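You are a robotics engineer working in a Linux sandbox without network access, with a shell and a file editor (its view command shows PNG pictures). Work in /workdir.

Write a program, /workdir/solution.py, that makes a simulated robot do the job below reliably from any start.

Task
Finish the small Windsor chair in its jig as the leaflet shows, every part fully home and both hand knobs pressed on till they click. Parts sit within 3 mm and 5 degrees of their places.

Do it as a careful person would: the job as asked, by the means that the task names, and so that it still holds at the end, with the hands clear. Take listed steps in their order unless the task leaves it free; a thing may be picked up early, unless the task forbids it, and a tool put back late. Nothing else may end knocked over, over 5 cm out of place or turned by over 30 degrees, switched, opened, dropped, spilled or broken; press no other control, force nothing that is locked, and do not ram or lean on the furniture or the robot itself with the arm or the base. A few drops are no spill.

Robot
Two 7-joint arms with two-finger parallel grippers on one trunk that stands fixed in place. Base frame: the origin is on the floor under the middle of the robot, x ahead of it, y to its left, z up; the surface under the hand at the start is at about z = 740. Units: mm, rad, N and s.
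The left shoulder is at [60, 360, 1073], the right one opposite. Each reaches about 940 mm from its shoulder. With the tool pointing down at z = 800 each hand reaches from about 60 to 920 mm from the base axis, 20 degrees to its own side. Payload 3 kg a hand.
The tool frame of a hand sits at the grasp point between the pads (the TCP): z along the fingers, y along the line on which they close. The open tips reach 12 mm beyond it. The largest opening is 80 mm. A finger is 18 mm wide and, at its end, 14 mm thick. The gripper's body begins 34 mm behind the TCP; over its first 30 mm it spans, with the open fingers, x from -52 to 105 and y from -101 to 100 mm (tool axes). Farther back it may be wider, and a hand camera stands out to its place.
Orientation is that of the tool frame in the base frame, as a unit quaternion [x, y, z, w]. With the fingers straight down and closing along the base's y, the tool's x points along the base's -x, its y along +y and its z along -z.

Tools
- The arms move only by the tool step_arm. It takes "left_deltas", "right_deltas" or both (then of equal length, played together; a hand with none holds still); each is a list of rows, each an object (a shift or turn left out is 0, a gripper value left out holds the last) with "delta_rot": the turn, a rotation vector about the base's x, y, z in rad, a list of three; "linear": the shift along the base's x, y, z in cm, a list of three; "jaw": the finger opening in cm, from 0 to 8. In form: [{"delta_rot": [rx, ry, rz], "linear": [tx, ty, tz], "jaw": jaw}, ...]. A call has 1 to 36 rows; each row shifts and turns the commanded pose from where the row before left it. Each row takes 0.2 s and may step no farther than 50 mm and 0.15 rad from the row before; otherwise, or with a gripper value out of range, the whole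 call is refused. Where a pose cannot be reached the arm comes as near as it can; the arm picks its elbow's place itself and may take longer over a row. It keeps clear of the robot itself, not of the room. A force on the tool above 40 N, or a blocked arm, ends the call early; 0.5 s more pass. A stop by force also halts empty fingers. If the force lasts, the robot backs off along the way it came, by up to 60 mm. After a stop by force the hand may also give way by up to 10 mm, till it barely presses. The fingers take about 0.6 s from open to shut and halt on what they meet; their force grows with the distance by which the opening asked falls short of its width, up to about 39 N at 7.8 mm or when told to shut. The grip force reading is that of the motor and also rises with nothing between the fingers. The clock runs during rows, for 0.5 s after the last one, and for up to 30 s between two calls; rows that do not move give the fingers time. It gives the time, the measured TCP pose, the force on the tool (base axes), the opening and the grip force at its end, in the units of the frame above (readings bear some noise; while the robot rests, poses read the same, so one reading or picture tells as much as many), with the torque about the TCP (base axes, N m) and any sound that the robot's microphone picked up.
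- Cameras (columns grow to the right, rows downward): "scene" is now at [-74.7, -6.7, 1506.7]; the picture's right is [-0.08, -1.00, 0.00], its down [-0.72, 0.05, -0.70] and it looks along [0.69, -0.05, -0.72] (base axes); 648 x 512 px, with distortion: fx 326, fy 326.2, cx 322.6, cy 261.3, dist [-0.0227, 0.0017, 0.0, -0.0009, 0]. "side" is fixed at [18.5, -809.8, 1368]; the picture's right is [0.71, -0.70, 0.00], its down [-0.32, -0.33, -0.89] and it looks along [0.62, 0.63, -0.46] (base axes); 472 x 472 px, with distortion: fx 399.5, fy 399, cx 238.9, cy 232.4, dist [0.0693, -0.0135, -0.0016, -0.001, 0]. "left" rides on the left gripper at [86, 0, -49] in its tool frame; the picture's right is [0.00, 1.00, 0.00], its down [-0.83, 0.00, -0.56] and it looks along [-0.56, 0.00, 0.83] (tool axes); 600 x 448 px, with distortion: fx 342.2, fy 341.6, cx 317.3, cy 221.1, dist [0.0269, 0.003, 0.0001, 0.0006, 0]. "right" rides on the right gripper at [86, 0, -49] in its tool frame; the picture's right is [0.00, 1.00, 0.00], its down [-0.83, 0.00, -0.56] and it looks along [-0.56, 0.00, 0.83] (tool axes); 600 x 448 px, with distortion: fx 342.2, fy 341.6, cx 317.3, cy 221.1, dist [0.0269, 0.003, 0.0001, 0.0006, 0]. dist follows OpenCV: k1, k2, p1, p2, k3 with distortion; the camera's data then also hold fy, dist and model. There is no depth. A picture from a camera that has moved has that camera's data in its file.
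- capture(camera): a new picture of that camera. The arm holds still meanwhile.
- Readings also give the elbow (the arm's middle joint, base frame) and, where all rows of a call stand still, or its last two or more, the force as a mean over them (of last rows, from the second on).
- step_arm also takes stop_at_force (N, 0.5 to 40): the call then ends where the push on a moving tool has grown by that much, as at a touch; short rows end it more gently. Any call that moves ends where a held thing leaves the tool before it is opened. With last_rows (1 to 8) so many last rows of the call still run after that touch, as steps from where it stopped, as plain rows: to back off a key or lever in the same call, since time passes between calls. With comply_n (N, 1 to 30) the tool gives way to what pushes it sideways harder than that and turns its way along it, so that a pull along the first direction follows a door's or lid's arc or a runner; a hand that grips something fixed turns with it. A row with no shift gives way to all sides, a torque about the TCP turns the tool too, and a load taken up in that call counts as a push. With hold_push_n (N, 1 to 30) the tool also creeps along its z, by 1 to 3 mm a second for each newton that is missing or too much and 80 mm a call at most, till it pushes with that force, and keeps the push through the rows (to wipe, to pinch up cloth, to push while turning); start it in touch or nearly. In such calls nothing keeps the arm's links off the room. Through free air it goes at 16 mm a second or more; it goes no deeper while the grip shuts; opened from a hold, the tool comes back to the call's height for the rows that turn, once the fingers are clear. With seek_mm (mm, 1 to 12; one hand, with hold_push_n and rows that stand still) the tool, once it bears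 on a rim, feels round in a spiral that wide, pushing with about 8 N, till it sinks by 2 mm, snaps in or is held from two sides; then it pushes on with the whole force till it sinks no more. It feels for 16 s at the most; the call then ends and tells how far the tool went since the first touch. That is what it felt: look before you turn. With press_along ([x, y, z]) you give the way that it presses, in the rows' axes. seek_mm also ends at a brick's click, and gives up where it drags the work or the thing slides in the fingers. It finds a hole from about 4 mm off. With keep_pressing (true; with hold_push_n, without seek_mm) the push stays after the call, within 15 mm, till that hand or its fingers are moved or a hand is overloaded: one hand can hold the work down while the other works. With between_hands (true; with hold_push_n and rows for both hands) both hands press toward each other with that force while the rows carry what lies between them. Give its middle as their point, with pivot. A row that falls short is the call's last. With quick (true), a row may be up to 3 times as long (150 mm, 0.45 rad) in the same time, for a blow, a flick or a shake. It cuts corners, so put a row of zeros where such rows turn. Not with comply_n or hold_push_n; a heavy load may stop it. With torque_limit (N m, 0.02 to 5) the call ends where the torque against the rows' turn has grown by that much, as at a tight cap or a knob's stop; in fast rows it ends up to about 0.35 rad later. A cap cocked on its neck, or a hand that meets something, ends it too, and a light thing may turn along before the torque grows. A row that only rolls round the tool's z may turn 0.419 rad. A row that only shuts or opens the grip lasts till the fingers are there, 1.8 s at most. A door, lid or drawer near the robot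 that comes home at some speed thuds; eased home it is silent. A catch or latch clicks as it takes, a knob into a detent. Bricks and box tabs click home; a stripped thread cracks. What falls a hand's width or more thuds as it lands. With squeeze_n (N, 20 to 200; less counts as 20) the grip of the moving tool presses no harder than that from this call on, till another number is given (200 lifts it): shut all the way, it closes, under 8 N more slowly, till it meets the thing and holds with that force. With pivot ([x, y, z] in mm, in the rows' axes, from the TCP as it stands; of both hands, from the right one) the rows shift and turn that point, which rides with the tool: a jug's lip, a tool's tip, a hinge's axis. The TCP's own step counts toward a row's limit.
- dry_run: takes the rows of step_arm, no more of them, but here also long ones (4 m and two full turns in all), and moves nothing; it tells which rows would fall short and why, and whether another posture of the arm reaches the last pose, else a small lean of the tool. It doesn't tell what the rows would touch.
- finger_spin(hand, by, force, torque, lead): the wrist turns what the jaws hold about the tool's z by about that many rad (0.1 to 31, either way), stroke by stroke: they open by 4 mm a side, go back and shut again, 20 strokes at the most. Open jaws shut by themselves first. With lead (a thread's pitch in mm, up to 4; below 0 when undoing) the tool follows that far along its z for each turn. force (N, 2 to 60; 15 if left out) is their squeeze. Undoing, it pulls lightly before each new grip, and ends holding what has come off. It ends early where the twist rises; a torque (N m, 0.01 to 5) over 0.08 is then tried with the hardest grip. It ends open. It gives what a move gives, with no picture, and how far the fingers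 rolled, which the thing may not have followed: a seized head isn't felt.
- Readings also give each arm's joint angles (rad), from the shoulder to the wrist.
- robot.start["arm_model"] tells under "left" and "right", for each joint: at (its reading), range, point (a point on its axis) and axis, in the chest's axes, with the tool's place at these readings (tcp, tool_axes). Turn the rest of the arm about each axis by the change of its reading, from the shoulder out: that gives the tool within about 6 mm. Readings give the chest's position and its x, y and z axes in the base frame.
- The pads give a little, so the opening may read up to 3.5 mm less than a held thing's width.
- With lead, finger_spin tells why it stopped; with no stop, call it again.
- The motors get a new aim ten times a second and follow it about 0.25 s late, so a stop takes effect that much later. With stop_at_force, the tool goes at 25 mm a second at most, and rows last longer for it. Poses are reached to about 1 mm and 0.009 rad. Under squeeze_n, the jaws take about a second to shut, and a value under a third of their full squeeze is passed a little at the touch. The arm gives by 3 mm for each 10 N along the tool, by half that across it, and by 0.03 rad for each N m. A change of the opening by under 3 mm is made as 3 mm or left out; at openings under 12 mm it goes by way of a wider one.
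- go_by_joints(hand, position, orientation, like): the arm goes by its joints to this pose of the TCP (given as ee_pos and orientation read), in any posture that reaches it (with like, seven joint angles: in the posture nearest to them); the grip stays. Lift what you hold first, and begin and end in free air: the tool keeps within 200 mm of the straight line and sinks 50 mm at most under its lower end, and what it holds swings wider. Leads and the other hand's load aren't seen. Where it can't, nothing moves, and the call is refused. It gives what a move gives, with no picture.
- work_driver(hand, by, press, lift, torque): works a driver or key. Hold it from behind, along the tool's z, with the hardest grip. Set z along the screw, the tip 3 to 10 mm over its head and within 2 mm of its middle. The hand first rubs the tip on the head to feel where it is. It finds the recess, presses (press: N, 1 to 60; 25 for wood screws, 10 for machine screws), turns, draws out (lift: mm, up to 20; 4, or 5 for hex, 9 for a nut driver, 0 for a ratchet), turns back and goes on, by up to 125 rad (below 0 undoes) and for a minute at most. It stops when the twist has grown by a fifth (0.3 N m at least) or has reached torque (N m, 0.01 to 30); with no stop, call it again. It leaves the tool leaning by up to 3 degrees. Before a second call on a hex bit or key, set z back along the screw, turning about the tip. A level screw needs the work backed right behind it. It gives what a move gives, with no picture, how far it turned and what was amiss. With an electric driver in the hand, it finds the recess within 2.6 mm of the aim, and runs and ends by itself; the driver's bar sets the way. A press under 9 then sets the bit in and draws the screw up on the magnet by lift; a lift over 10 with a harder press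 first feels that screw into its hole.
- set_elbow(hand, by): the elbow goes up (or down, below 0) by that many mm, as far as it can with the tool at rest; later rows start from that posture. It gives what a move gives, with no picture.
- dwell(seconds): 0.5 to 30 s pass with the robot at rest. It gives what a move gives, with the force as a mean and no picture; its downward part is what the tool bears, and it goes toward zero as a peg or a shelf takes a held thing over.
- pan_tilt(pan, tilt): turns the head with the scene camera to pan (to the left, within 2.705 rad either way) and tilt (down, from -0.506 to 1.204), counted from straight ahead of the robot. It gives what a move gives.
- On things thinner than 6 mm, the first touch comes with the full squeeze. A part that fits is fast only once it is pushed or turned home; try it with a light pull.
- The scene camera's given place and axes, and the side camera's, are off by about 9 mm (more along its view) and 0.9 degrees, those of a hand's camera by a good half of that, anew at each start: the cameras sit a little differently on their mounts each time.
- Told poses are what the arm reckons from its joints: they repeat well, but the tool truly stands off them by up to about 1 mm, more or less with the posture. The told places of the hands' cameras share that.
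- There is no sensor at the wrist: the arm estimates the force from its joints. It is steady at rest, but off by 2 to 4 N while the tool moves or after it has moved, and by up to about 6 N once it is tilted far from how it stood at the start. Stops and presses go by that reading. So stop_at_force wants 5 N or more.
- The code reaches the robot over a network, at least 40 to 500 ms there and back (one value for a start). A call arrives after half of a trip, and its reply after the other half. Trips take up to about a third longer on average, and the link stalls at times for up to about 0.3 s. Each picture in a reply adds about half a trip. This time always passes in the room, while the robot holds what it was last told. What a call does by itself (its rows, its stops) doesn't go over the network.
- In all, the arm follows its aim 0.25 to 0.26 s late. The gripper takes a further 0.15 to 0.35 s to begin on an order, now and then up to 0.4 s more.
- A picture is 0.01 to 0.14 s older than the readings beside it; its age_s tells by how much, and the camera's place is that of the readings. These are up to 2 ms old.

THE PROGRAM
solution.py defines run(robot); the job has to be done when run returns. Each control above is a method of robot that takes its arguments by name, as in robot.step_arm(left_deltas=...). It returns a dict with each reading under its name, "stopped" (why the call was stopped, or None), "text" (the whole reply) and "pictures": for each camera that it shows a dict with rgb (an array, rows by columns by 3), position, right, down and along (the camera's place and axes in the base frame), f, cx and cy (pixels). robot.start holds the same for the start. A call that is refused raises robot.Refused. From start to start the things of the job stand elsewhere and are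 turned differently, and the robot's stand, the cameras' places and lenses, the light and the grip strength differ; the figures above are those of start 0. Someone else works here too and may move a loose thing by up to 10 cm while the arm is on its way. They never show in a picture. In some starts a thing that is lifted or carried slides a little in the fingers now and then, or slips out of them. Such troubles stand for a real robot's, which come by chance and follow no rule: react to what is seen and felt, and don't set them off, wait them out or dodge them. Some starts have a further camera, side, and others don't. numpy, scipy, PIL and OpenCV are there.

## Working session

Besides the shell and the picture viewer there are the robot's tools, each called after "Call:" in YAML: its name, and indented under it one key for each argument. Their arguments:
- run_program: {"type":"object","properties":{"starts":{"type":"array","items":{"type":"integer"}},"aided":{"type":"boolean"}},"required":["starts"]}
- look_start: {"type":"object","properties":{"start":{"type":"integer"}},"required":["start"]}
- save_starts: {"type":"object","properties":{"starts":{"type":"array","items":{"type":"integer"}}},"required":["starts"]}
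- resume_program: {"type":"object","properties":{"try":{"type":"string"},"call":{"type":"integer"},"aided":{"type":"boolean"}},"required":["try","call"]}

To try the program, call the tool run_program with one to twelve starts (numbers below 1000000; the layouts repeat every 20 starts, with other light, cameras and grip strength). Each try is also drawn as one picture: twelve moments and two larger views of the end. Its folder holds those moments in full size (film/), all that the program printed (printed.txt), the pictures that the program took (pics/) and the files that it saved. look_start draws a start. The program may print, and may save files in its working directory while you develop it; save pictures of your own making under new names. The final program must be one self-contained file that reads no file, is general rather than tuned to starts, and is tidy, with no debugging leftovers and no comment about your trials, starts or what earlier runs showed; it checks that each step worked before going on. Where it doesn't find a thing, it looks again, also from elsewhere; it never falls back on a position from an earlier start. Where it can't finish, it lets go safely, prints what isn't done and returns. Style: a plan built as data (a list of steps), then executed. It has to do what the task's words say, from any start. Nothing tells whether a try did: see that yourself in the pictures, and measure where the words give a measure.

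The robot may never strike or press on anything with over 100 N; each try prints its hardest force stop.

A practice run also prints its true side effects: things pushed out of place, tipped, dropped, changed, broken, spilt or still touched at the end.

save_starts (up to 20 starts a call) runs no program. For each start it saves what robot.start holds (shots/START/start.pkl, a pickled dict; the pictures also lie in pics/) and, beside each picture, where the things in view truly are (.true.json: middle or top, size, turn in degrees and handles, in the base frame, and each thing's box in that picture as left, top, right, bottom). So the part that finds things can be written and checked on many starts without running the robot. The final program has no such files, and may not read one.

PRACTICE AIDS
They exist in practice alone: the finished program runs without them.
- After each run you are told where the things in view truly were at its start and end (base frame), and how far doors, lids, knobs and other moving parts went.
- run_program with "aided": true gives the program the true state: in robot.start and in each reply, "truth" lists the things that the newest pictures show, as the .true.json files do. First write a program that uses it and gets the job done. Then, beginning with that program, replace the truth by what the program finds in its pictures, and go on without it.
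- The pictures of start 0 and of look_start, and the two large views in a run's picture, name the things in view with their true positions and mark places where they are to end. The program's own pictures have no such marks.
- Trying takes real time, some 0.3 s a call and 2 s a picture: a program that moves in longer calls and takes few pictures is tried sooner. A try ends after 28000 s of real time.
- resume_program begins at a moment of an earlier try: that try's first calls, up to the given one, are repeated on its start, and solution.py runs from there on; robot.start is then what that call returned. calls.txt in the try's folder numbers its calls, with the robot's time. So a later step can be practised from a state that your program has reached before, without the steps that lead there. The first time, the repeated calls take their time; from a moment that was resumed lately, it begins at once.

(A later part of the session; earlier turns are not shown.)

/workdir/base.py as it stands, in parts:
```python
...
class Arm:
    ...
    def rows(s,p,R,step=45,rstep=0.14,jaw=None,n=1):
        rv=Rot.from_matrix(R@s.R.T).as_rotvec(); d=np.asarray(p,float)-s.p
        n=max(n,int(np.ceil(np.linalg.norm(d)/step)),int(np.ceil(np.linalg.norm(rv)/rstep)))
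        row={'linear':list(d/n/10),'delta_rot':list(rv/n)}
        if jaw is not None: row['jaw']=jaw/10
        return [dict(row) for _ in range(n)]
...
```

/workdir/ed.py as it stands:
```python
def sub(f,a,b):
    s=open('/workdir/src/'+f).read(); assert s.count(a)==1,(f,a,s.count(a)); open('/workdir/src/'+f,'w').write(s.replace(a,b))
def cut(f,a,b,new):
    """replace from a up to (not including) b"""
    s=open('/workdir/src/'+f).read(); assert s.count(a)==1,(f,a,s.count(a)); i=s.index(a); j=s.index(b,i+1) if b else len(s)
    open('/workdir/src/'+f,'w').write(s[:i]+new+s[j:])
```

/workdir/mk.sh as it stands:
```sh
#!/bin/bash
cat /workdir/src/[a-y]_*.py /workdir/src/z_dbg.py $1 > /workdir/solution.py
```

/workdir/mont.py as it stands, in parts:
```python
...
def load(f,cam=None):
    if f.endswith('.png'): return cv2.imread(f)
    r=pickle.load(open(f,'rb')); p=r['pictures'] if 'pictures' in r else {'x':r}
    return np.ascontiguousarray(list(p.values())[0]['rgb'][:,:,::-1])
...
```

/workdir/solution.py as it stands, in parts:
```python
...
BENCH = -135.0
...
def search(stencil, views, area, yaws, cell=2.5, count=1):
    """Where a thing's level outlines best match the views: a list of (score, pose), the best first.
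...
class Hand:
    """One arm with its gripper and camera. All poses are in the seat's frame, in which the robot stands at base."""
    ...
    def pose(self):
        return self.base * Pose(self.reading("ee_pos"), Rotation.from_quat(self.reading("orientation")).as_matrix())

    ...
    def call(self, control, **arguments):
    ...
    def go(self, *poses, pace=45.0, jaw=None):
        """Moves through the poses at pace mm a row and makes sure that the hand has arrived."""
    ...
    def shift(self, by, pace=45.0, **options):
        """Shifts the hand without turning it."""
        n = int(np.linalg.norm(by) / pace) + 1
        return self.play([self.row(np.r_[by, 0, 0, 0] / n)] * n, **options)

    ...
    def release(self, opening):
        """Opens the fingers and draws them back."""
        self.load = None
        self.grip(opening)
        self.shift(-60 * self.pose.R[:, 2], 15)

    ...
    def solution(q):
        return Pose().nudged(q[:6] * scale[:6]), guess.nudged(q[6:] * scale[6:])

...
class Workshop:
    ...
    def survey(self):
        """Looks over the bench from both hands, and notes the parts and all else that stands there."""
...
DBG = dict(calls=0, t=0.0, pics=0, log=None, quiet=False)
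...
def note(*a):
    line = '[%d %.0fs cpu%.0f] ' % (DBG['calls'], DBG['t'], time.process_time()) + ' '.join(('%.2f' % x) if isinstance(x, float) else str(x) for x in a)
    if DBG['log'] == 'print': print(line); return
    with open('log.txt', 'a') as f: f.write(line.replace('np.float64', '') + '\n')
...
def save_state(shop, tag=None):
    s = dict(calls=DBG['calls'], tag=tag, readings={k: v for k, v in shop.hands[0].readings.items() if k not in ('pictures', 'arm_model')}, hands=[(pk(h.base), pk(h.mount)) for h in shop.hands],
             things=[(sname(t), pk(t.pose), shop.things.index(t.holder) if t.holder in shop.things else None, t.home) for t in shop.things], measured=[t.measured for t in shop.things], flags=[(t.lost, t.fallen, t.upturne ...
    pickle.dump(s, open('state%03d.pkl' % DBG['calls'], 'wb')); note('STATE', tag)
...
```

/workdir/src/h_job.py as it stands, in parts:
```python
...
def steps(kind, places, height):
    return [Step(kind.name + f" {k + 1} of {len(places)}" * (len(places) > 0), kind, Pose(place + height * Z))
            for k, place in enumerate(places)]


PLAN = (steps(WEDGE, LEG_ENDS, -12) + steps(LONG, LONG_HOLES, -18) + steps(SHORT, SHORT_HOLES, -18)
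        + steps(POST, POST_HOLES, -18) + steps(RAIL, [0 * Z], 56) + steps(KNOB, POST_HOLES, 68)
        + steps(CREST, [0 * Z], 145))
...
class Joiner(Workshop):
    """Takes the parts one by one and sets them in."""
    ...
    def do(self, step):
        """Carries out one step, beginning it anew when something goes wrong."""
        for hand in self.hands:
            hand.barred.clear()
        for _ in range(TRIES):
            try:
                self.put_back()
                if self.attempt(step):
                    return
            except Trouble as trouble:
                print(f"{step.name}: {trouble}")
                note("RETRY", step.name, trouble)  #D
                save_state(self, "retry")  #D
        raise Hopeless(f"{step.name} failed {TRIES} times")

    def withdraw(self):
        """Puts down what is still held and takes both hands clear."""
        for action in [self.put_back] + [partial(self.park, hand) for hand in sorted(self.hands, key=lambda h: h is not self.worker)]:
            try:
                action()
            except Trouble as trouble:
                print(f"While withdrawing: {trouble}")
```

```bash
cd /workdir && grep -v "elbow\|anchor" runs/023_start130/log.txt | cut -c1-230
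```

```text
[698 884s cpu2] seek [(0.84, [-42, -337, -135], 87), (0.51, [-53, -331, -136], 44), (0.4, [-54, -330, -136], 39)]
[698 884s cpu2] seek [(0.82, [-42, -336, -136], 87), (0.54, [-30, -333, -136], 130), (0.4, [-27, -329, -135], 150)]
[698 884s cpu2] seek [(0.27, [0, -77, -123], 16), (0.26, [-30, -6, -126], -80), (0.25, [1, -89, -124], 23)]
[698 884s cpu3] seek [(0.31, [11, -12, -129], -144), (0.28, [11, -91, -127], 149), (0.27, [12, -16, -128], -152)]
[698 884s cpu3] seek [(0.33, [-15, -25, -1], -8), (0.3, [3, -6, -2], -67), (0.28, [-44, -2, 1], -65)]
[698 884s cpu3] seek [(0.29, [25, 12, 0], 169), (0.27, [21, -10, -1], -135), (0.25, [22, -54, -4], 175)]
[698 884s cpu3] FALLEN? 0.84 [ -41.9 -336.6 -135.5] yaw 86.7 lean [-1.5 -1.1] ['p693', 'p698']
[704 890s cpu4] seek [(0.71, [-41, -336, -133], 87), (0.42, [-53, -331, -136], 43), (0.35, [-53, -343, -139], 79)]
[704 890s cpu4] seek [(0.7, [-41, -336, -133], 87), (0.43, [-30, -333, -133], 130), (0.34, [-26, -329, -133], 150)]
[704 890s cpu4] FALLEN close 0.71 [ -41.  -336.4 -133.4] yaw 87.1 lean [-2.5 -0.4] ['p701', 'p704']
[710 898s cpu5] inspect crest rail 0.86 [ -40.9 -336.4 -133.7] yaw 87.0 lean [-2.6 -0.4] [ 0.11 -0.03 -0.26] ['p707', 'p710']
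[710 898s cpu5] holes [0.15 0.16 0.19 0.18 0.14]
[710 898s cpu5] == crest rail 1 of 1 right cost 0.16 tilt 15 [104.   0.  18.] az -3 -3 RELAY [ -40.9 -336.4 -133.7] yaw 87.0 lean [-2.6 -0.4]
[718 907s cpu5] before grip 0.93 [-0.27  0.15 -0.38] p718
[724 912s cpu6] before grip 0.95 [0.12 0.46 0.22] p724
[725 913s cpu6] gripped right [ -35.75 -232.7  -114.46] F [ 1.8 -0.3  3.1] T [ 0.06  0.1  -0.04] open 18.80
[726 915s cpu6] lifted right [ -36.05 -232.81  -74.16] F [ 1.1  0.  -1.5] T [ 0.13 -0.03  0.02] open 18.80
[728 922s cpu7] pass [ 96.39 -35.79  18.  ] [ -3.88 112.66 291.31] [[ 0.41  0.91  0.  ]
 [ 0.16 -0.07 -0.98]
 [-0.9   0.4  -0.18]] [ -43.3 -215.7 -135. ] yaw -150.0 lean [0. 0.]
[733 936s cpu7] taken over left [ -4.5  112.93 290.68] F [-0.4  0.8 -2. ] T [-0.43  0.14 -0.03] open 18.80
[745 958s cpu7]   ! left step_arm [-144.79 -232.67 -113.32] F [ 1.4  1.7 -1.1] open 18.80 ["stopped in row 28 (left hand): FORCE"]
[745 958s cpu7] put down 3.52 [ 1.4  1.7 -1.1]
[757 974s cpu8] inspect crest rail 0.85 [ -41.7 -219.5 -136.2] yaw -152.0 lean [-1.3  0.4] [ 1.65 -3.81 -1.21] ['p754', 'p757']
[757 974s cpu8] holes [1.04 0.96 0.97 1.03 0.95]
[757 974s cpu9] == crest rail 1 of 1 right cost 3.59 tilt 30 [102.08  18.3   18.  ] az -50 102 
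[763 981s cpu9] before grip 0.89 [-0.05  0.66  1.66] p763
[768 985s cpu9] before grip 0.86 [-0.4   0.35  2.51] p768
[769 986s cpu9] gripped right [-122.83 -282.64 -119.18] F [-1.5 -0.9  0.2] T [ 0.1  -0.12 -0.08] open 19.10
[770 988s cpu9] lifted right [-122.73 -282.75  -79.58] F [-0.9 -4.  -2.1] T [ 0.46 -0.1  -0.17] open 19.10
[776 1000s cpu13] in hand 0.90 [  0.2  -1.2 187.4] yaw -0.1 lean [-1.   0.9] moved [ 0.23 -0.31  1.04 -0.74 -0.95 -0.  ] [0.93, 0.72]
[782 1011s cpu13] lowered -0.93 [-0.6  1.8  5.6]
[783 1013s cpu13] pushed 18 {} -1.11 [-1.3   1.59 16.7 ] 19.10
[787 1016s cpu13] set 0.64 [ -1.1   0.1 144.5] yaw -0.4 lean [ 0.4 -0.1] off [-1.15  0.12 -0.46] [0.58, 0.88]
```

View /workdir/runs/023_start130/film.png

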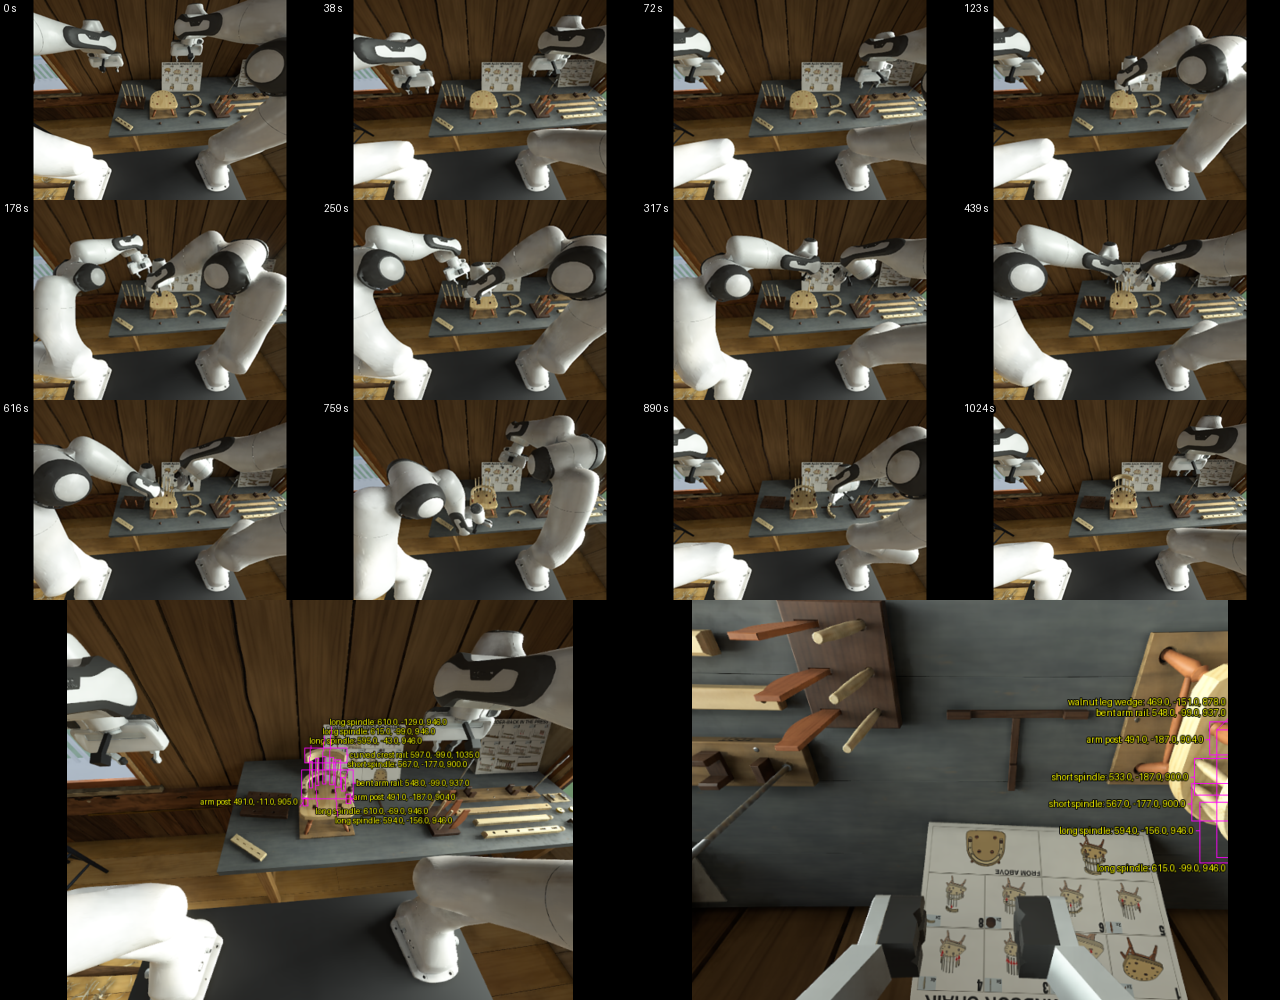

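```bash
cd /workdir && python - <<'E'
from ed import *
cut('h_job.py','    def withdraw(self',None,'''    def let_down(self):
        """Lowers what is still held till it rests on something, and lets go."""
        for hand in self.hands:
            if hand.load:
                hand.shift((BENCH - hand.pose.p[2]) * Z, 5, stop_at_force=8)
                hand.release(hand.load.width + 14)

    def withdraw(self):
        """Puts down what is still held and takes both hands clear."""
        parking = [partial(self.park, hand) for hand in sorted(self.hands, key=lambda hand: hand is not self.worker)]
        for action in [self.put_back, self.let_down] + parking:
            try:
                action()
            except Trouble as trouble:
                print(f"While withdrawing: {trouble}")
''')
sub('h_job.py','(len(places) > 0)','(len(places) > 1)')
E
cat > final_run.py <<'E'


def run(robot):
    joiner, left = Joiner(robot), list(PLAN)
    try:
        joiner.survey()
        while left:
            joiner.do(left[0])
            left.pop(0)
    except Exception as reason:
        print(f"Stopped: {reason}")
    joiner.withdraw()
    print("Not done: " + ", ".join(step.name for step in left) if left else "The chair is finished.")
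E
cat > final.py <<'E'
import glob,re
out=[]
for l in (''.join(open(f).read() for f in sorted(glob.glob('/workdir/src/[a-y]_*.py')))+open('/workdir/final_run.py').read()).split('\n'):
    if l.endswith('#D'): continue
    if '#R ' in l: l=l[l.index('#R ')+3:]
    out.append(l.rstrip())
s='\n'.join(out); open('/workdir/solution.py','w').write(s); compile(s,'solution.py','exec')
print(len(out),'lines; longest',max(map(len,out)))
import ast,collections
T=ast.parse(s); use=collections.Counter(re.findall(r'[A-Za-z_]\w*',s))
print('once:',[n for n in {getattr(n,'name',None) or getattr(n,'id',None) for n in ast.walk(T) if isinstance(n,(ast.FunctionDef,ast.ClassDef,ast.alias)) or isinstance(n,ast.Name) and isinstance(n.ctx,ast.Store)} if use[n]==1])
print('dbg:',[w for w in ('note','st','ps','keep','case','counted','short','DBG','pickle','save_state') if re.search(r'\b'+w+r'\(',s)])
E
python final.py
cat > x6.py <<'E'
import traceback
def run(robot):
    shop=DBG['shop']=Joiner(robot); step=None
    try:
        shop.survey(); save_state(shop,0)
        for k,step in enumerate(PLAN):
            shop.do(step); save_state(shop,k+1)
        print('DONE')
    except Exception as e:
        print('TROUBLE',step and step.name,e); note('TROUBLE',traceback.format_exc()[-900:]); save_state(shop,99)
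    shop.withdraw()
E
cat > hook.py <<'E'
import traceback
_play=Hand.play; DROP=dict(on=False,rng=None,left=0)
def play(self,rows,**o):
    if self.load and DROP['on'] and not o and len(rows)>2:
        k=DROP['left']; DROP['left']-=len(rows)
        if k<len(rows)-1:
            DROP['on']=False; rows=[dict(r) for r in rows[:k+3]]; rows[k]['jaw']=(self.opening+12)/10
            self.call('step_arm',**{self.side+'_deltas':rows+[{'jaw':0}]}); note('DROPPED',self.load.thing.kind.name,self.pose.p)
            return _play(self,[{}])
    return _play(self,rows,**o)
Hand.play=play
def doom(robot):
    if DROP['rng'] is None: DROP['rng']=np.random.default_rng(int(abs(robot.start['pictures']['scene']['rgb'].astype(int).sum())))
    DROP['on']=True; DROP['left']=int(DROP['rng'].integers(2,24))
E
cat hook.py > x8.py; cat >> x8.py <<'E'
def run(robot):
    shop=DBG['shop']=Joiner(robot)
    shop.survey(); save_state(shop,0)
    for k in (0,1,4,9,13,6):
        step=PLAN[k]; doom(robot)
        try:
            shop.do(step); print('OK',step.name,'(no drop)'*DROP['on']); save_state(shop,k+1)
        except Exception as e:
            print('FAIL',step.name,e); note('TROUBLE',traceback.format_exc()[-500:]); save_state(shop,99)
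            DROP['on']=False; shop.withdraw()
            shop.things=[t for t in shop.things if not (t.fallen and not t.home)]
    shop.withdraw()
E
./mk.sh x8.py; python -c "import solution"; sed -i "s/m=re.search(r'== (\\\\D+ \\\\d of \\\\d)',l)/m=re.search(r'== (.*?) (left|right) ',l)/" dev.py; grep -n "m=re.search" dev.py stats.py
```

```text
1804 lines; longest 130
once: ['__call__', 'run', '__mul__', 'numpy', '__post_init__']
dbg: []
dev.py:64:            m=re.search(r'== (.*?) (left|right) ',l)
stats.py:6:        m=re.search(r'== (\D+) \d',l)
```

Call:
run_program:
  starts: [200,201,202,203,204,205,206,207]

```text
start 200: the program ran to its end; ended at 888 s after 669 calls; force stops 4, the hardest at 61 N; side effects: none; picture: runs/024_start200/film.png
truly, at the start (base frame, mm): long spindle middle [726.0, 285.0, 835.0], turned -64.0 degrees; long spindle middle [746.0, 244.0, 835.0], turned -64.0 degrees; long spindle middle [766.0, 204.0, 835.0], turned -64.0 degrees; long spindle middle [787.0, 164.0, 835.0], turned -64.0 degrees; long spindle middle [807.0, 123.0, 835.0], turned -64.0 degrees; short spindle middle [687.0, 240.0, 789.0], turned -64.0 degrees; short spindle middle [707.0, 200.0, 789.0], turned -64.0 degrees; short spindle middle [727.0, 159.0, 789.0], turned -64.0 degrees; short spindle middle [747.0, 119.0, 789.0], turned -64.0 degrees; arm post middle [648.0, 195.0, 793.0], turned -64.0 degrees; arm post middle [688.0, 115.0, 793.0], turned -64.0 degrees; bent arm rail middle [688.0, -339.0, 753.0], turned -11.0 degrees; curved crest rail middle [453.0, -155.0, 755.0], turned -80.0 degrees; walnut leg wedge middle [521.0, 166.0, 759.0], turned -122.0 degrees; walnut leg wedge middle [500.0, 132.0, 759.0],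 turned -122.0 degrees; walnut leg wedge middle [479.0, 98.0, 759.0], turned -122.0 degrees
truly, at the end (base frame, mm): long spindle middle [687.0, -104.0, 880.0], turned 135.0 degrees; long spindle middle [827.0, -73.0, 745.0], turned 145.0 degrees; long spindle middle [766.0, 204.0, 835.0], turned -63.0 degrees; long spindle middle [786.0, 164.0, 835.0], turned -63.0 degrees; long spindle middle [806.0, 123.0, 835.0], turned -63.0 degrees; short spindle middle [618.0, -137.0, 881.0], turned -155.0 degrees; short spindle middle [707.0, 200.0, 789.0], turned -63.0 degrees; short spindle middle [727.0, 159.0, 789.0], turned -63.0 degrees; short spindle middle [747.0, 119.0, 789.0], turned -63.0 degrees; arm post middle [624.0, 52.0, 751.0], turned -8.0 degrees; arm post middle [688.0, 115.0, 793.0], turned -63.0 degrees; bent arm rail middle [688.0, -339.0, 753.0], turned -11.0 degrees; curved crest rail middle [453.0, -155.0, 755.0], turned -80.0 degrees; walnut leg wedge middle [516.0, 158.0, 763.0], turned -122.0 degrees; walnut leg wedge middle [500.0, 132.0, 759.0], turned -122.0 degrees; walnut leg wedge middle [654.0, -64.0, 877.0], turned -90.0 degrees
wedge 1 of 4: the wedge slipped out of the fingers
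FAIL wedge 1 of 4 neither hand can take the wedge to its place
wedge 2 of 4: the wedge can't be got between the fingers
OK wedge 2 of 4 (no drop)
long spindle 1 of 5: the long spindle slipped out of the fingers
long spindle 1 of 5: the long spindle isn't where it was
FAIL long spindle 1 of 5 the long spindle isn't to be seen anywhere
short spindle 1 of 4: the short spindle slipped out of the fingers
short spindle 1 of 4: the short spindle isn't where it was
FAIL short spindle 1 of 4 neither hand can take the short spindle to its place
arm post 1 of 2: the arm post slipped out of the fingers
FAIL arm post 1 of 2 neither hand can take the arm post to its place
long spindle 3 of 5: the long spindle slipped out of the fingers
FAIL long spindle 3 of 5 neither hand can take the long spindle to its place

start 201: the program ran to its end; ended at 907 s after 585 calls; force stops 0; side effects: none; picture: runs/024_start201/film.png
truly, at the start (base frame, mm): long spindle middle [665.0, 351.0, 835.0], turned -89.0 degrees; long spindle middle [666.0, 305.0, 835.0], turned -89.0 degrees; long spindle middle [666.0, 261.0, 835.0], turned -89.0 degrees; long spindle middle [667.0, 215.0, 835.0], turned -89.0 degrees; long spindle middle [667.0, 171.0, 835.0], turned -89.0 degrees; short spindle middle [610.0, 327.0, 789.0], turned -89.0 degrees; short spindle middle [611.0, 282.0, 789.0], turned -89.0 degrees; short spindle middle [611.0, 237.0, 789.0], turned -89.0 degrees; short spindle middle [612.0, 192.0, 789.0], turned -89.0 degrees; arm post middle [556.0, 304.0, 793.0], turned -89.0 degrees; arm post middle [557.0, 214.0, 793.0], turned -89.0 degrees; bent arm rail middle [585.0, -377.0, 752.0], turned 79.0 degrees; curved crest rail middle [390.0, -434.0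, 755.0], turned 19.0 degrees; walnut leg wedge middle [419.0, 331.0, 759.0], turned -118.0 degrees; walnut leg wedge middle [401.0, 295.0, 759.0], turned -118.0 degrees; walnut leg wedge middle [382.0, 260.0, 759.0], turned -118.0 degrees
truly, at the end (base frame, mm): long spindle middle [665.0, 351.0, 835.0], turned -89.0 degrees; long spindle middle [666.0, 305.0, 835.0], turned -89.0 degrees; long spindle middle [666.0, 261.0, 835.0], turned -89.0 degrees; long spindle middle [716.0, 14.0, 745.0], turned -29.0 degrees; long spindle middle [595.0, -107.0, 946.0], turned -74.0 degrees; short spindle middle [610.0, 327.0, 789.0], turned -89.0 degrees; short spindle middle [611.0, 282.0, 789.0], turned -89.0 degrees; short spindle middle [611.0, 237.0, 789.0], turned -89.0 degrees; short spindle middle [612.0, 192.0, 789.0], turned -92.0 degrees; arm post middle [556.0, 304.0, 793.0], turned -89.0 degrees; arm post middle [492.0, -138.0, 904.0], turned 90.0 degrees; bent arm rail middle [585.0, -377.0, 752.0], turned 79.0 degrees; curved crest rail middle [390.0, -434.0, 755.0], turned 19.0 degrees; walnut leg wedge middle [419.0, 330.0, 759.0], turned -118.0 degrees; walnut leg wedge middle [554.0, -14.0, 878.0], turned 90.0 degrees; walnut leg wedge middle [382.0, 260.0, 759.0], turned -118.0 degrees
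wedge 1 of 4: the wedge slipped out of the fingers
FAIL wedge 1 of 4 the wedge isn't to be seen anywhere
wedge 2 of 4: the wedge slipped out of the fingers
OK wedge 2 of 4 
OK long spindle 1 of 5 (no drop)
short spindle 1 of 4: the short spindle slipped out of the fingers
FAIL short spindle 1 of 4 neither hand can take the short spindle to its place
arm post 1 of 2: the arm post slipped out of the fingers
OK arm post 1 of 2 
long spindle 3 of 5: the long spindle slipped out of the fingers
FAIL long spindle 3 of 5 neither hand can take the long spindle to its place

start 202: the program ran to its end; ended at 796 s after 554 calls; force stops 0; side effects: none; picture: runs/024_start202/film.png
truly, at the start (base frame, mm): long spindle middle [618.0, 315.0, 835.0], turned -78.0 degrees; long spindle middle [627.0, 271.0, 835.0], turned -78.0 degrees; long spindle middle [636.0, 227.0, 835.0], turned -78.0 degrees; long spindle middle [645.0, 183.0, 835.0], turned -78.0 degrees; long spindle middle [654.0, 139.0, 835.0], turned -78.0 degrees; short spindle middle [569.0, 282.0, 789.0], turned -78.0 degrees; short spindle middle [578.0, 238.0, 789.0], turned -78.0 degrees; short spindle middle [587.0, 194.0, 789.0], turned -78.0 degrees; short spindle middle [596.0, 150.0, 789.0], turned -78.0 degrees; arm post middle [519.0, 249.0, 793.0], turned -78.0 degrees; arm post middle [538.0, 161.0, 793.0], turned -78.0 degrees; bent arm rail middle [645.0, -367.0, 758.0], turned -88.0 degrees; curved crest rail middle [462.0, -278.0, 755.0], turned 37.0 degrees; walnut hand knob middle [465.0, -386.0, 748.0], turned 39.0 degrees; walnut hand knob middle [414.0, -390.0, 748.0], turned -5.0 degrees; small windsor chair middle [581.0, -50.0, 808.0], turned -90.0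 degrees
truly, at the end (base frame, mm): long spindle middle [557.0, 312.0, 767.0], turned -82.0 degrees; long spindle middle [661.0, 75.0, 745.0], turned 88.0 degrees; long spindle middle [636.0, 227.0, 835.0], turned -78.0 degrees; long spindle middle [645.0, 183.0, 835.0], turned -78.0 degrees; long spindle middle [654.0, 139.0, 835.0], turned -78.0 degrees; short spindle middle [621.0, 91.0, 746.0], turned 95.0 degrees; short spindle middle [578.0, 238.0, 789.0], turned -78.0 degrees; short spindle middle [587.0, 194.0, 789.0], turned -78.0 degrees; short spindle middle [596.0, 150.0, 789.0], turned -78.0 degrees; arm post middle [548.0, -157.0, 758.0], turned 158.0 degrees; arm post middle [538.0, 161.0, 793.0], turned -78.0 degrees; bent arm rail middle [645.0, -367.0, 758.0], turned -88.0 degrees; curved crest rail middle [462.0, -278.0, 755.0], turned 37.0 degrees; walnut leg wedge middle [408.0, 86.0, 758.0], turned 45.0 degrees; walnut leg wedge middle [489.0, 3.0, 751.0], turned -90.0 degrees; walnut hand knob middle [465.0, -386.0, 748.0], turned 39.0 degrees
wedge 1 of 4: the wedge slipped out of the fingers
FAIL wedge 1 of 4 neither hand can take the wedge to its place
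wedge 2 of 4: the wedge slipped out of the fingers
FAIL wedge 2 of 4 neither hand can take the wedge to its place
long spindle 1 of 5: the long spindle slipped out of the fingers
FAIL long spindle 1 of 5 the long spindle isn't to be seen anywhere
short spindle 1 of 4: the short spindle slipped out of the fingers
FAIL short spindle 1 of 4 neither hand can take the short spindle to its place
arm post 1 of 2: the arm post slipped out of the fingers
FAIL arm post 1 of 2 the arm post isn't to be seen anywhere
long spindle 3 of 5: the long spindle slipped out of the fingers
FAIL long spindle 3 of 5 neither hand can take the long spindle to its place

start 203: the program ran to its end; ended at 858 s after 617 calls; force stops 0; side effects: none; picture: runs/024_start203/film.png
truly, at the start (base frame, mm): long spindle middle [631.0, 404.0, 835.0], turned -104.0 degrees; long spindle middle [621.0, 360.0, 835.0], turned -104.0 degrees; long spindle middle [610.0, 316.0, 835.0], turned -104.0 degrees; long spindle middle [600.0, 272.0, 835.0], turned -104.0 degrees; long spindle middle [589.0, 229.0, 835.0], turned -104.0 degrees; short spindle middle [573.0, 395.0, 789.0], turned -104.0 degrees; short spindle middle [562.0, 351.0, 789.0], turned -104.0 degrees; short spindle middle [551.0, 307.0, 789.0], turned -104.0 degrees; short spindle middle [541.0, 264.0, 789.0], turned -104.0 degrees; arm post middle [514.0, 386.0, 793.0], turned -104.0 degrees; arm post middle [493.0, 298.0, 793.0], turned -104.0 degrees; bent arm rail middle [580.0, -308.0, 749.0], turned 1.0 degrees; curved crest rail middle [388.0, -166.0, 755.0], turned -97.0 degrees; walnut leg wedge middle [355.0, 427.0, 759.0], turned -76.0 degrees; walnut leg wedge middle [365.0, 389.0, 759.0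], turned -76.0 degrees; walnut leg wedge middle [374.0, 350.0, 759.0], turned -76.0 degrees
truly, at the end (base frame, mm): long spindle middle [631.0, 404.0, 835.0], turned -104.0 degrees; long spindle middle [621.0, 360.0, 835.0], turned -104.0 degrees; long spindle middle [610.0, 316.0, 835.0], turned -104.0 degrees; long spindle middle [687.0, 102.0, 745.0], turned 31.0 degrees; long spindle middle [697.0, -14.0, 745.0], turned 15.0 degrees; short spindle middle [470.0, 183.0, 752.0], turned 170.0 degrees; short spindle middle [562.0, 351.0, 789.0], turned -104.0 degrees; short spindle middle [551.0, 307.0, 789.0], turned -104.0 degrees; short spindle middle [541.0, 264.0, 789.0], turned -104.0 degrees; arm post middle [514.0, 386.0, 793.0], turned -104.0 degrees; arm post middle [492.0, -38.0, 904.0], turned -160.0 degrees; bent arm rail middle [580.0, -308.0, 749.0], turned 1.0 degrees; curved crest rail middle [388.0, -166.0, 755.0], turned -97.0 degrees; walnut leg wedge middle [353.0, 429.0, 759.0], turned -76.0 degrees; walnut leg wedge middle [364.0, 391.0, 759.0], turned -77.0 degrees; walnut leg wedge middle [374.0, 352.0, 759.0], turned -76.0 degrees
wedge 1 of 4: there is no clear way for the right hand
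wedge 1 of 4: the wedge slipped out of the fingers
FAIL wedge 1 of 4 the wedge isn't to be seen anywhere
wedge 2 of 4: there is no clear way for the left hand
wedge 2 of 4: the wedge slipped out of the fingers
FAIL wedge 2 of 4 the wedge isn't to be seen anywhere
long spindle 1 of 5: the long spindle slipped out of the fingers
FAIL long spindle 1 of 5 neither hand can take the long spindle to its place
short spindle 1 of 4: the short spindle slipped out of the fingers
FAIL short spindle 1 of 4 neither hand can take the short spindle to its place
OK arm post 1 of 2 (no drop)
long spindle 3 of 5: the long spindle slipped out of the fingers
FAIL long spindle 3 of 5 neither hand can take the long spindle to its place

start 204: the program ran to its end; ended at 672 s after 455 calls; force stops 0; side effects: none; picture: runs/024_start204/film.png
truly, at the start (base frame, mm): long spindle middle [750.0, 253.0, 835.0], turned -88.0 degrees; long spindle middle [751.0, 208.0, 835.0], turned -88.0 degrees; long spindle middle [752.0, 163.0, 835.0], turned -88.0 degrees; long spindle middle [754.0, 118.0, 835.0], turned -88.0 degrees; long spindle middle [755.0, 73.0, 835.0], turned -88.0 degrees; short spindle middle [695.0, 229.0, 789.0], turned -88.0 degrees; short spindle middle [697.0, 184.0, 789.0], turned -88.0 degrees; short spindle middle [698.0, 139.0, 789.0], turned -88.0 degrees; short spindle middle [700.0, 94.0, 789.0], turned -88.0 degrees; arm post middle [641.0, 205.0, 793.0], turned -88.0 degrees; arm post middle [644.0, 115.0, 793.0], turned -88.0 degrees; bent arm rail middle [750.0, -403.0, 749.0], turned 92.0 degrees; curved crest rail middle [522.0, -421.0, 755.0], turned 30.0 degrees; walnut leg wedge middle [539.0, 115.0, 759.0], turned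 -102.0 degrees; walnut leg wedge middle [531.0, 76.0, 759.0], turned -102.0 degrees; walnut leg wedge middle [523.0, 37.0, 759.0], turned -102.0 degrees
truly, at the end (base frame, mm): long spindle middle [750.0, 253.0, 835.0], turned -88.0 degrees; long spindle middle [751.0, 208.0, 835.0], turned -88.0 degrees; long spindle middle [752.0, 163.0, 835.0], turned -88.0 degrees; long spindle middle [766.0, -150.0, 946.0], turned -101.0 degrees; long spindle middle [814.0, -25.0, 745.0], turned -180.0 degrees; short spindle middle [695.0, 229.0, 789.0], turned -88.0 degrees; short spindle middle [697.0, 184.0, 789.0], turned -88.0 degrees; short spindle middle [698.0, 139.0, 789.0], turned -88.0 degrees; short spindle middle [676.0, -201.0, 881.0], turned -148.0 degrees; arm post middle [641.0, 205.0, 793.0], turned -88.0 degrees; arm post middle [628.0, -4.0, 750.0], turned 38.0 degrees; bent arm rail middle [750.0, -403.0, 749.0], turned 92.0 degrees; curved crest rail middle [522.0, -421.0, 755.0], turned 30.0 degrees; walnut leg wedge middle [704.0, -114.0, 877.0], turned -90.0 degrees; walnut leg wedge middle [607.0, -24.0, 748.0], turned -25.0 degrees; walnut hand knob middle [506.0, -577.0, 748.0], turned 79.0 degrees
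wedge 1 of 4: the wedge slipped out of the fingers
FAIL wedge 1 of 4 neither hand can take the wedge to its place
OK wedge 2 of 4 (no drop)
long spindle 1 of 5: the long spindle slipped out of the fingers
FAIL long spindle 1 of 5 neither hand can take the long spindle to its place
short spindle 1 of 4: the short spindle slipped out of the fingers
FAIL short spindle 1 of 4 neither hand can take the short spindle to its place
arm post 1 of 2: the arm post slipped out of the fingers
FAIL arm post 1 of 2 neither hand can take the arm post to its place
OK long spindle 3 of 5 (no drop)

start 205: the program ran to its end; ended at 826 s after 630 calls; force stops 0; side effects: none; picture: runs/024_start205/film.png
truly, at the start (base frame, mm): long spindle middle [638.0, 184.0, 835.0], turned -112.0 degrees; long spindle middle [621.0, 142.0, 835.0], turned -112.0 degrees; long spindle middle [605.0, 101.0, 835.0], turned -112.0 degrees; long spindle middle [588.0, 59.0, 835.0], turned -112.0 degrees; long spindle middle [571.0, 17.0, 835.0], turned -112.0 degrees; short spindle middle [579.0, 184.0, 789.0], turned -112.0 degrees; short spindle middle [562.0, 142.0, 789.0], turned -112.0 degrees; short spindle middle [545.0, 100.0, 789.0], turned -112.0 degrees; short spindle middle [528.0, 58.0, 789.0], turned -112.0 degrees; arm post middle [519.0, 183.0, 793.0], turned -112.0 degrees; arm post middle [486.0, 100.0, 793.0], turned -112.0 degrees; bent arm rail middle [547.0, -473.0, 754.0], turned -90.0 degrees; curved crest rail middle [386.0, -453.0, 755.0], turned -114.0 degrees; walnut leg wedge middle [336.0, 229.0, 759.0], turned -80.0 degrees; walnut leg wedge middle [343.0, 190.0, 759.0], turned -80.0 degrees; walnut leg wedge middle [350.0, 150.0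, 759.0], turned -80.0 degrees
truly, at the end (base frame, mm): long spindle middle [638.0, 184.0, 835.0], turned -112.0 degrees; long spindle middle [621.0, 142.0, 835.0], turned -112.0 degrees; long spindle middle [605.0, 101.0, 835.0], turned -112.0 degrees; long spindle middle [524.0, -52.0, 754.0], turned 107.0 degrees; long spindle middle [473.0, 57.0, 766.0], turned -106.0 degrees; short spindle middle [578.0, 184.0, 789.0], turned -112.0 degrees; short spindle middle [562.0, 142.0, 789.0], turned -112.0 degrees; short spindle middle [545.0, 100.0, 789.0], turned -112.0 degrees; short spindle middle [528.0, 58.0, 789.0], turned -112.0 degrees; arm post middle [519.0, 183.0, 793.0], turned -112.0 degrees; arm post middle [442.0, -238.0, 904.0], turned -40.0 degrees; bent arm rail middle [547.0, -473.0, 754.0], turned -90.0 degrees; curved crest rail middle [386.0, -453.0, 755.0], turned -114.0 degrees; walnut leg wedge middle [336.0, 229.0, 759.0], turned -80.0 degrees; walnut leg wedge middle [343.0, 189.0, 759.0], turned -80.0 degrees; walnut leg wedge middle [504.0, -114.0, 878.0], turned -90.0 degrees
wedge 1 of 4: the wedge slipped out of the fingers
FAIL wedge 1 of 4 the wedge isn't to be seen anywhere
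OK wedge 2 of 4 (no drop)
long spindle 1 of 5: the long spindle slipped out of the fingers
FAIL long spindle 1 of 5 the long spindle isn't to be seen anywhere
short spindle 1 of 4: the short spindle slipped out of the fingers
short spindle 1 of 4: the short spindle isn't where it was
FAIL short spindle 1 of 4 neither hand can take the short spindle to its place
arm post 1 of 2: the arm post slipped out of the fingers
OK arm post 1 of 2 
long spindle 3 of 5: the long spindle slipped out of the fingers
FAIL long spindle 3 of 5 neither hand can take the long spindle to its place

start 206: the program ran to its end; ended at 822 s after 550 calls; force stops 0; side effects: none; picture: runs/024_start206/film.png
truly, at the start (base frame, mm): long spindle middle [807.0, 186.0, 835.0], turned -115.0 degrees; long spindle middle [789.0, 145.0, 835.0], turned -115.0 degrees; long spindle middle [770.0, 104.0, 835.0], turned -115.0 degrees; long spindle middle [751.0, 63.0, 835.0], turned -115.0 degrees; long spindle middle [732.0, 23.0, 835.0], turned -115.0 degrees; short spindle middle [748.0, 189.0, 789.0], turned -115.0 degrees; short spindle middle [729.0, 148.0, 789.0], turned -115.0 degrees; short spindle middle [710.0, 107.0, 789.0], turned -115.0 degrees; short spindle middle [692.0, 66.0, 789.0], turned -115.0 degrees; arm post middle [689.0, 191.0, 793.0], turned -115.0 degrees; arm post middle [651.0, 110.0, 793.0], turned -115.0 degrees; bent arm rail middle [764.0, -442.0, 751.0], turned 7.0 degrees; curved crest rail middle [551.0, -445.0, 755.0], turned -79.0 degrees; walnut leg wedge middle [532.0, 200.0, 759.0], turned -100.0 degrees; walnut leg wedge middle [526.0, 160.0, 759.0], turned -100.0 degrees; walnut leg wedge middle [519.0, 121.0, 759.0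], turned -100.0 degrees
truly, at the end (base frame, mm): long spindle middle [807.0, 186.0, 835.0], turned -115.0 degrees; long spindle middle [789.0, 145.0, 835.0], turned -115.0 degrees; long spindle middle [770.0, 104.0, 835.0], turned -115.0 degrees; long spindle middle [855.0, -53.0, 745.0], turned -22.0 degrees; long spindle middle [745.0, -207.0, 946.0], turned -134.0 degrees; short spindle middle [748.0, 189.0, 789.0], turned -115.0 degrees; short spindle middle [729.0, 148.0, 789.0], turned -115.0 degrees; short spindle middle [710.0, 107.0, 789.0], turned -115.0 degrees; short spindle middle [692.0, 65.0, 789.0], turned -114.0 degrees; arm post middle [689.0, 191.0, 793.0], turned -115.0 degrees; arm post middle [650.0, 101.0, 771.0], turned -3.0 degrees; bent arm rail middle [764.0, -442.0, 751.0], turned 7.0 degrees; curved crest rail middle [551.0, -445.0, 755.0], turned -79.0 degrees; walnut leg wedge middle [532.0, 200.0, 759.0], turned -100.0 degrees; walnut leg wedge middle [702.0, -110.0, 877.0], turned -138.0 degrees; walnut leg wedge middle [512.0, 82.0, 759.0], turned -99.0 degrees
wedge 1 of 4: the wedge slipped out of the fingers
wedge 1 of 4: the wedge isn't where it was
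FAIL wedge 1 of 4 the wedge isn't to be seen anywhere
wedge 2 of 4: the wedge slipped out of the fingers
FAIL wedge 2 of 4 neither hand can take the wedge to its place
OK long spindle 1 of 5 (no drop)
short spindle 1 of 4: the short spindle slipped out of the fingers
short spindle 1 of 4: the right hand didn't arrive: out of reach
short spindle 1 of 4: the right hand didn't arrive: out of reach
short spindle 1 of 4: the right hand didn't arrive: out of reach
short spindle 1 of 4: the right hand didn't arrive: out of reach
short spindle 1 of 4: the right hand didn't arrive: out of reach
short spindle 1 of 4: the right hand didn't arrive: out of reach
short spindle 1 of 4: the right hand didn't arrive: out of reach
short spindle 1 of 4: the right hand didn't arrive: out of reach
FAIL short spindle 1 of 4 short spindle 1 of 4 failed 9 times
arm post 1 of 2: the arm post slipped out of the fingers
FAIL arm post 1 of 2 the arm post isn't to be seen anywhere
long spindle 3 of 5: the long spindle slipped out of the fingers
FAIL long spindle 3 of 5 neither hand can take the long spindle to its place

start 207: the program ran to its end; ended at 729 s after 606 calls; force stops 0; side effects: wc long on the floor; picture: runs/024_start207/film.png
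truly, at the start (base frame, mm): long spindle middle [715.0, 430.0, 835.0], turned -66.0 degrees; long spindle middle [734.0, 389.0, 835.0], turned -66.0 degrees; long spindle middle [752.0, 348.0, 835.0], turned -66.0 degrees; long spindle middle [771.0, 307.0, 835.0], turned -66.0 degrees; long spindle middle [789.0, 266.0, 835.0], turned -66.0 degrees; short spindle middle [674.0, 387.0, 789.0], turned -66.0 degrees; short spindle middle [693.0, 346.0, 789.0], turned -66.0 degrees; short spindle middle [712.0, 305.0, 789.0], turned -66.0 degrees; short spindle middle [730.0, 264.0, 789.0], turned -66.0 degrees; arm post middle [634.0, 344.0, 793.0], turned -66.0 degrees; arm post middle [671.0, 262.0, 793.0], turned -66.0 degrees; bent arm rail middle [604.0, -256.0, 758.0], turned -83.0 degrees; curved crest rail middle [441.0, -39.0, 755.0], turned 127.0 degrees; walnut leg wedge middle [499.0, 359.0, 759.0], turned -109.0 degrees; walnut leg wedge middle [486.0, 322.0, 759.0], turned -109.0 degrees; walnut leg wedge middle [473.0, 284.0, 759.0], turned -109.0 degrees
truly, at the end (base frame, mm): long spindle middle [684.0, 589.0, 5.0], turned -167.0 degrees; long spindle middle [734.0, 389.0, 835.0], turned -66.0 degrees; long spindle middle [752.0, 348.0, 835.0], turned -66.0 degrees; long spindle middle [771.0, 307.0, 835.0], turned -66.0 degrees; long spindle middle [789.0, 266.0, 835.0], turned -66.0 degrees; short spindle middle [674.0, 387.0, 789.0], turned -65.0 degrees; short spindle middle [693.0, 346.0, 789.0], turned -66.0 degrees; short spindle middle [712.0, 305.0, 789.0], turned -66.0 degrees; short spindle middle [730.0, 264.0, 789.0], turned -66.0 degrees; arm post middle [641.0, -103.0, 749.0], turned 99.0 degrees; arm post middle [671.0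, 262.0, 793.0], turned -66.0 degrees; bent arm rail middle [604.0, -256.0, 758.0], turned -83.0 degrees; curved crest rail middle [441.0, -39.0, 755.0], turned 127.0 degrees; walnut leg wedge middle [554.0, 259.0, 742.0], turned -102.0 degrees; walnut leg wedge middle [613.0, 106.0, 877.0], turned -103.0 degrees; walnut leg wedge middle [473.0, 284.0, 759.0], turned -109.0 degrees
wedge 1 of 4: the wedge slipped out of the fingers
FAIL wedge 1 of 4 neither hand can take the wedge to its place
wedge 2 of 4: the wedge slipped out of the fingers
FAIL wedge 2 of 4 neither hand can take the wedge to its place
long spindle 1 of 5: the long spindle slipped out of the fingers
long spindle 1 of 5: the long spindle isn't where it was
FAIL long spindle 1 of 5 the long spindle isn't to be seen anywhere
short spindle 1 of 4: the short spindle slipped out of the fingers
FAIL short spindle 1 of 4 neither hand can take the short spindle to its place
arm post 1 of 2: the arm post slipped out of the fingers
FAIL arm post 1 of 2 neither hand can take the arm post to its place
long spindle 3 of 5: the long spindle slipped out of the fingers
FAIL long spindle 3 of 5 the long spindle isn't to be seen anywhere
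```

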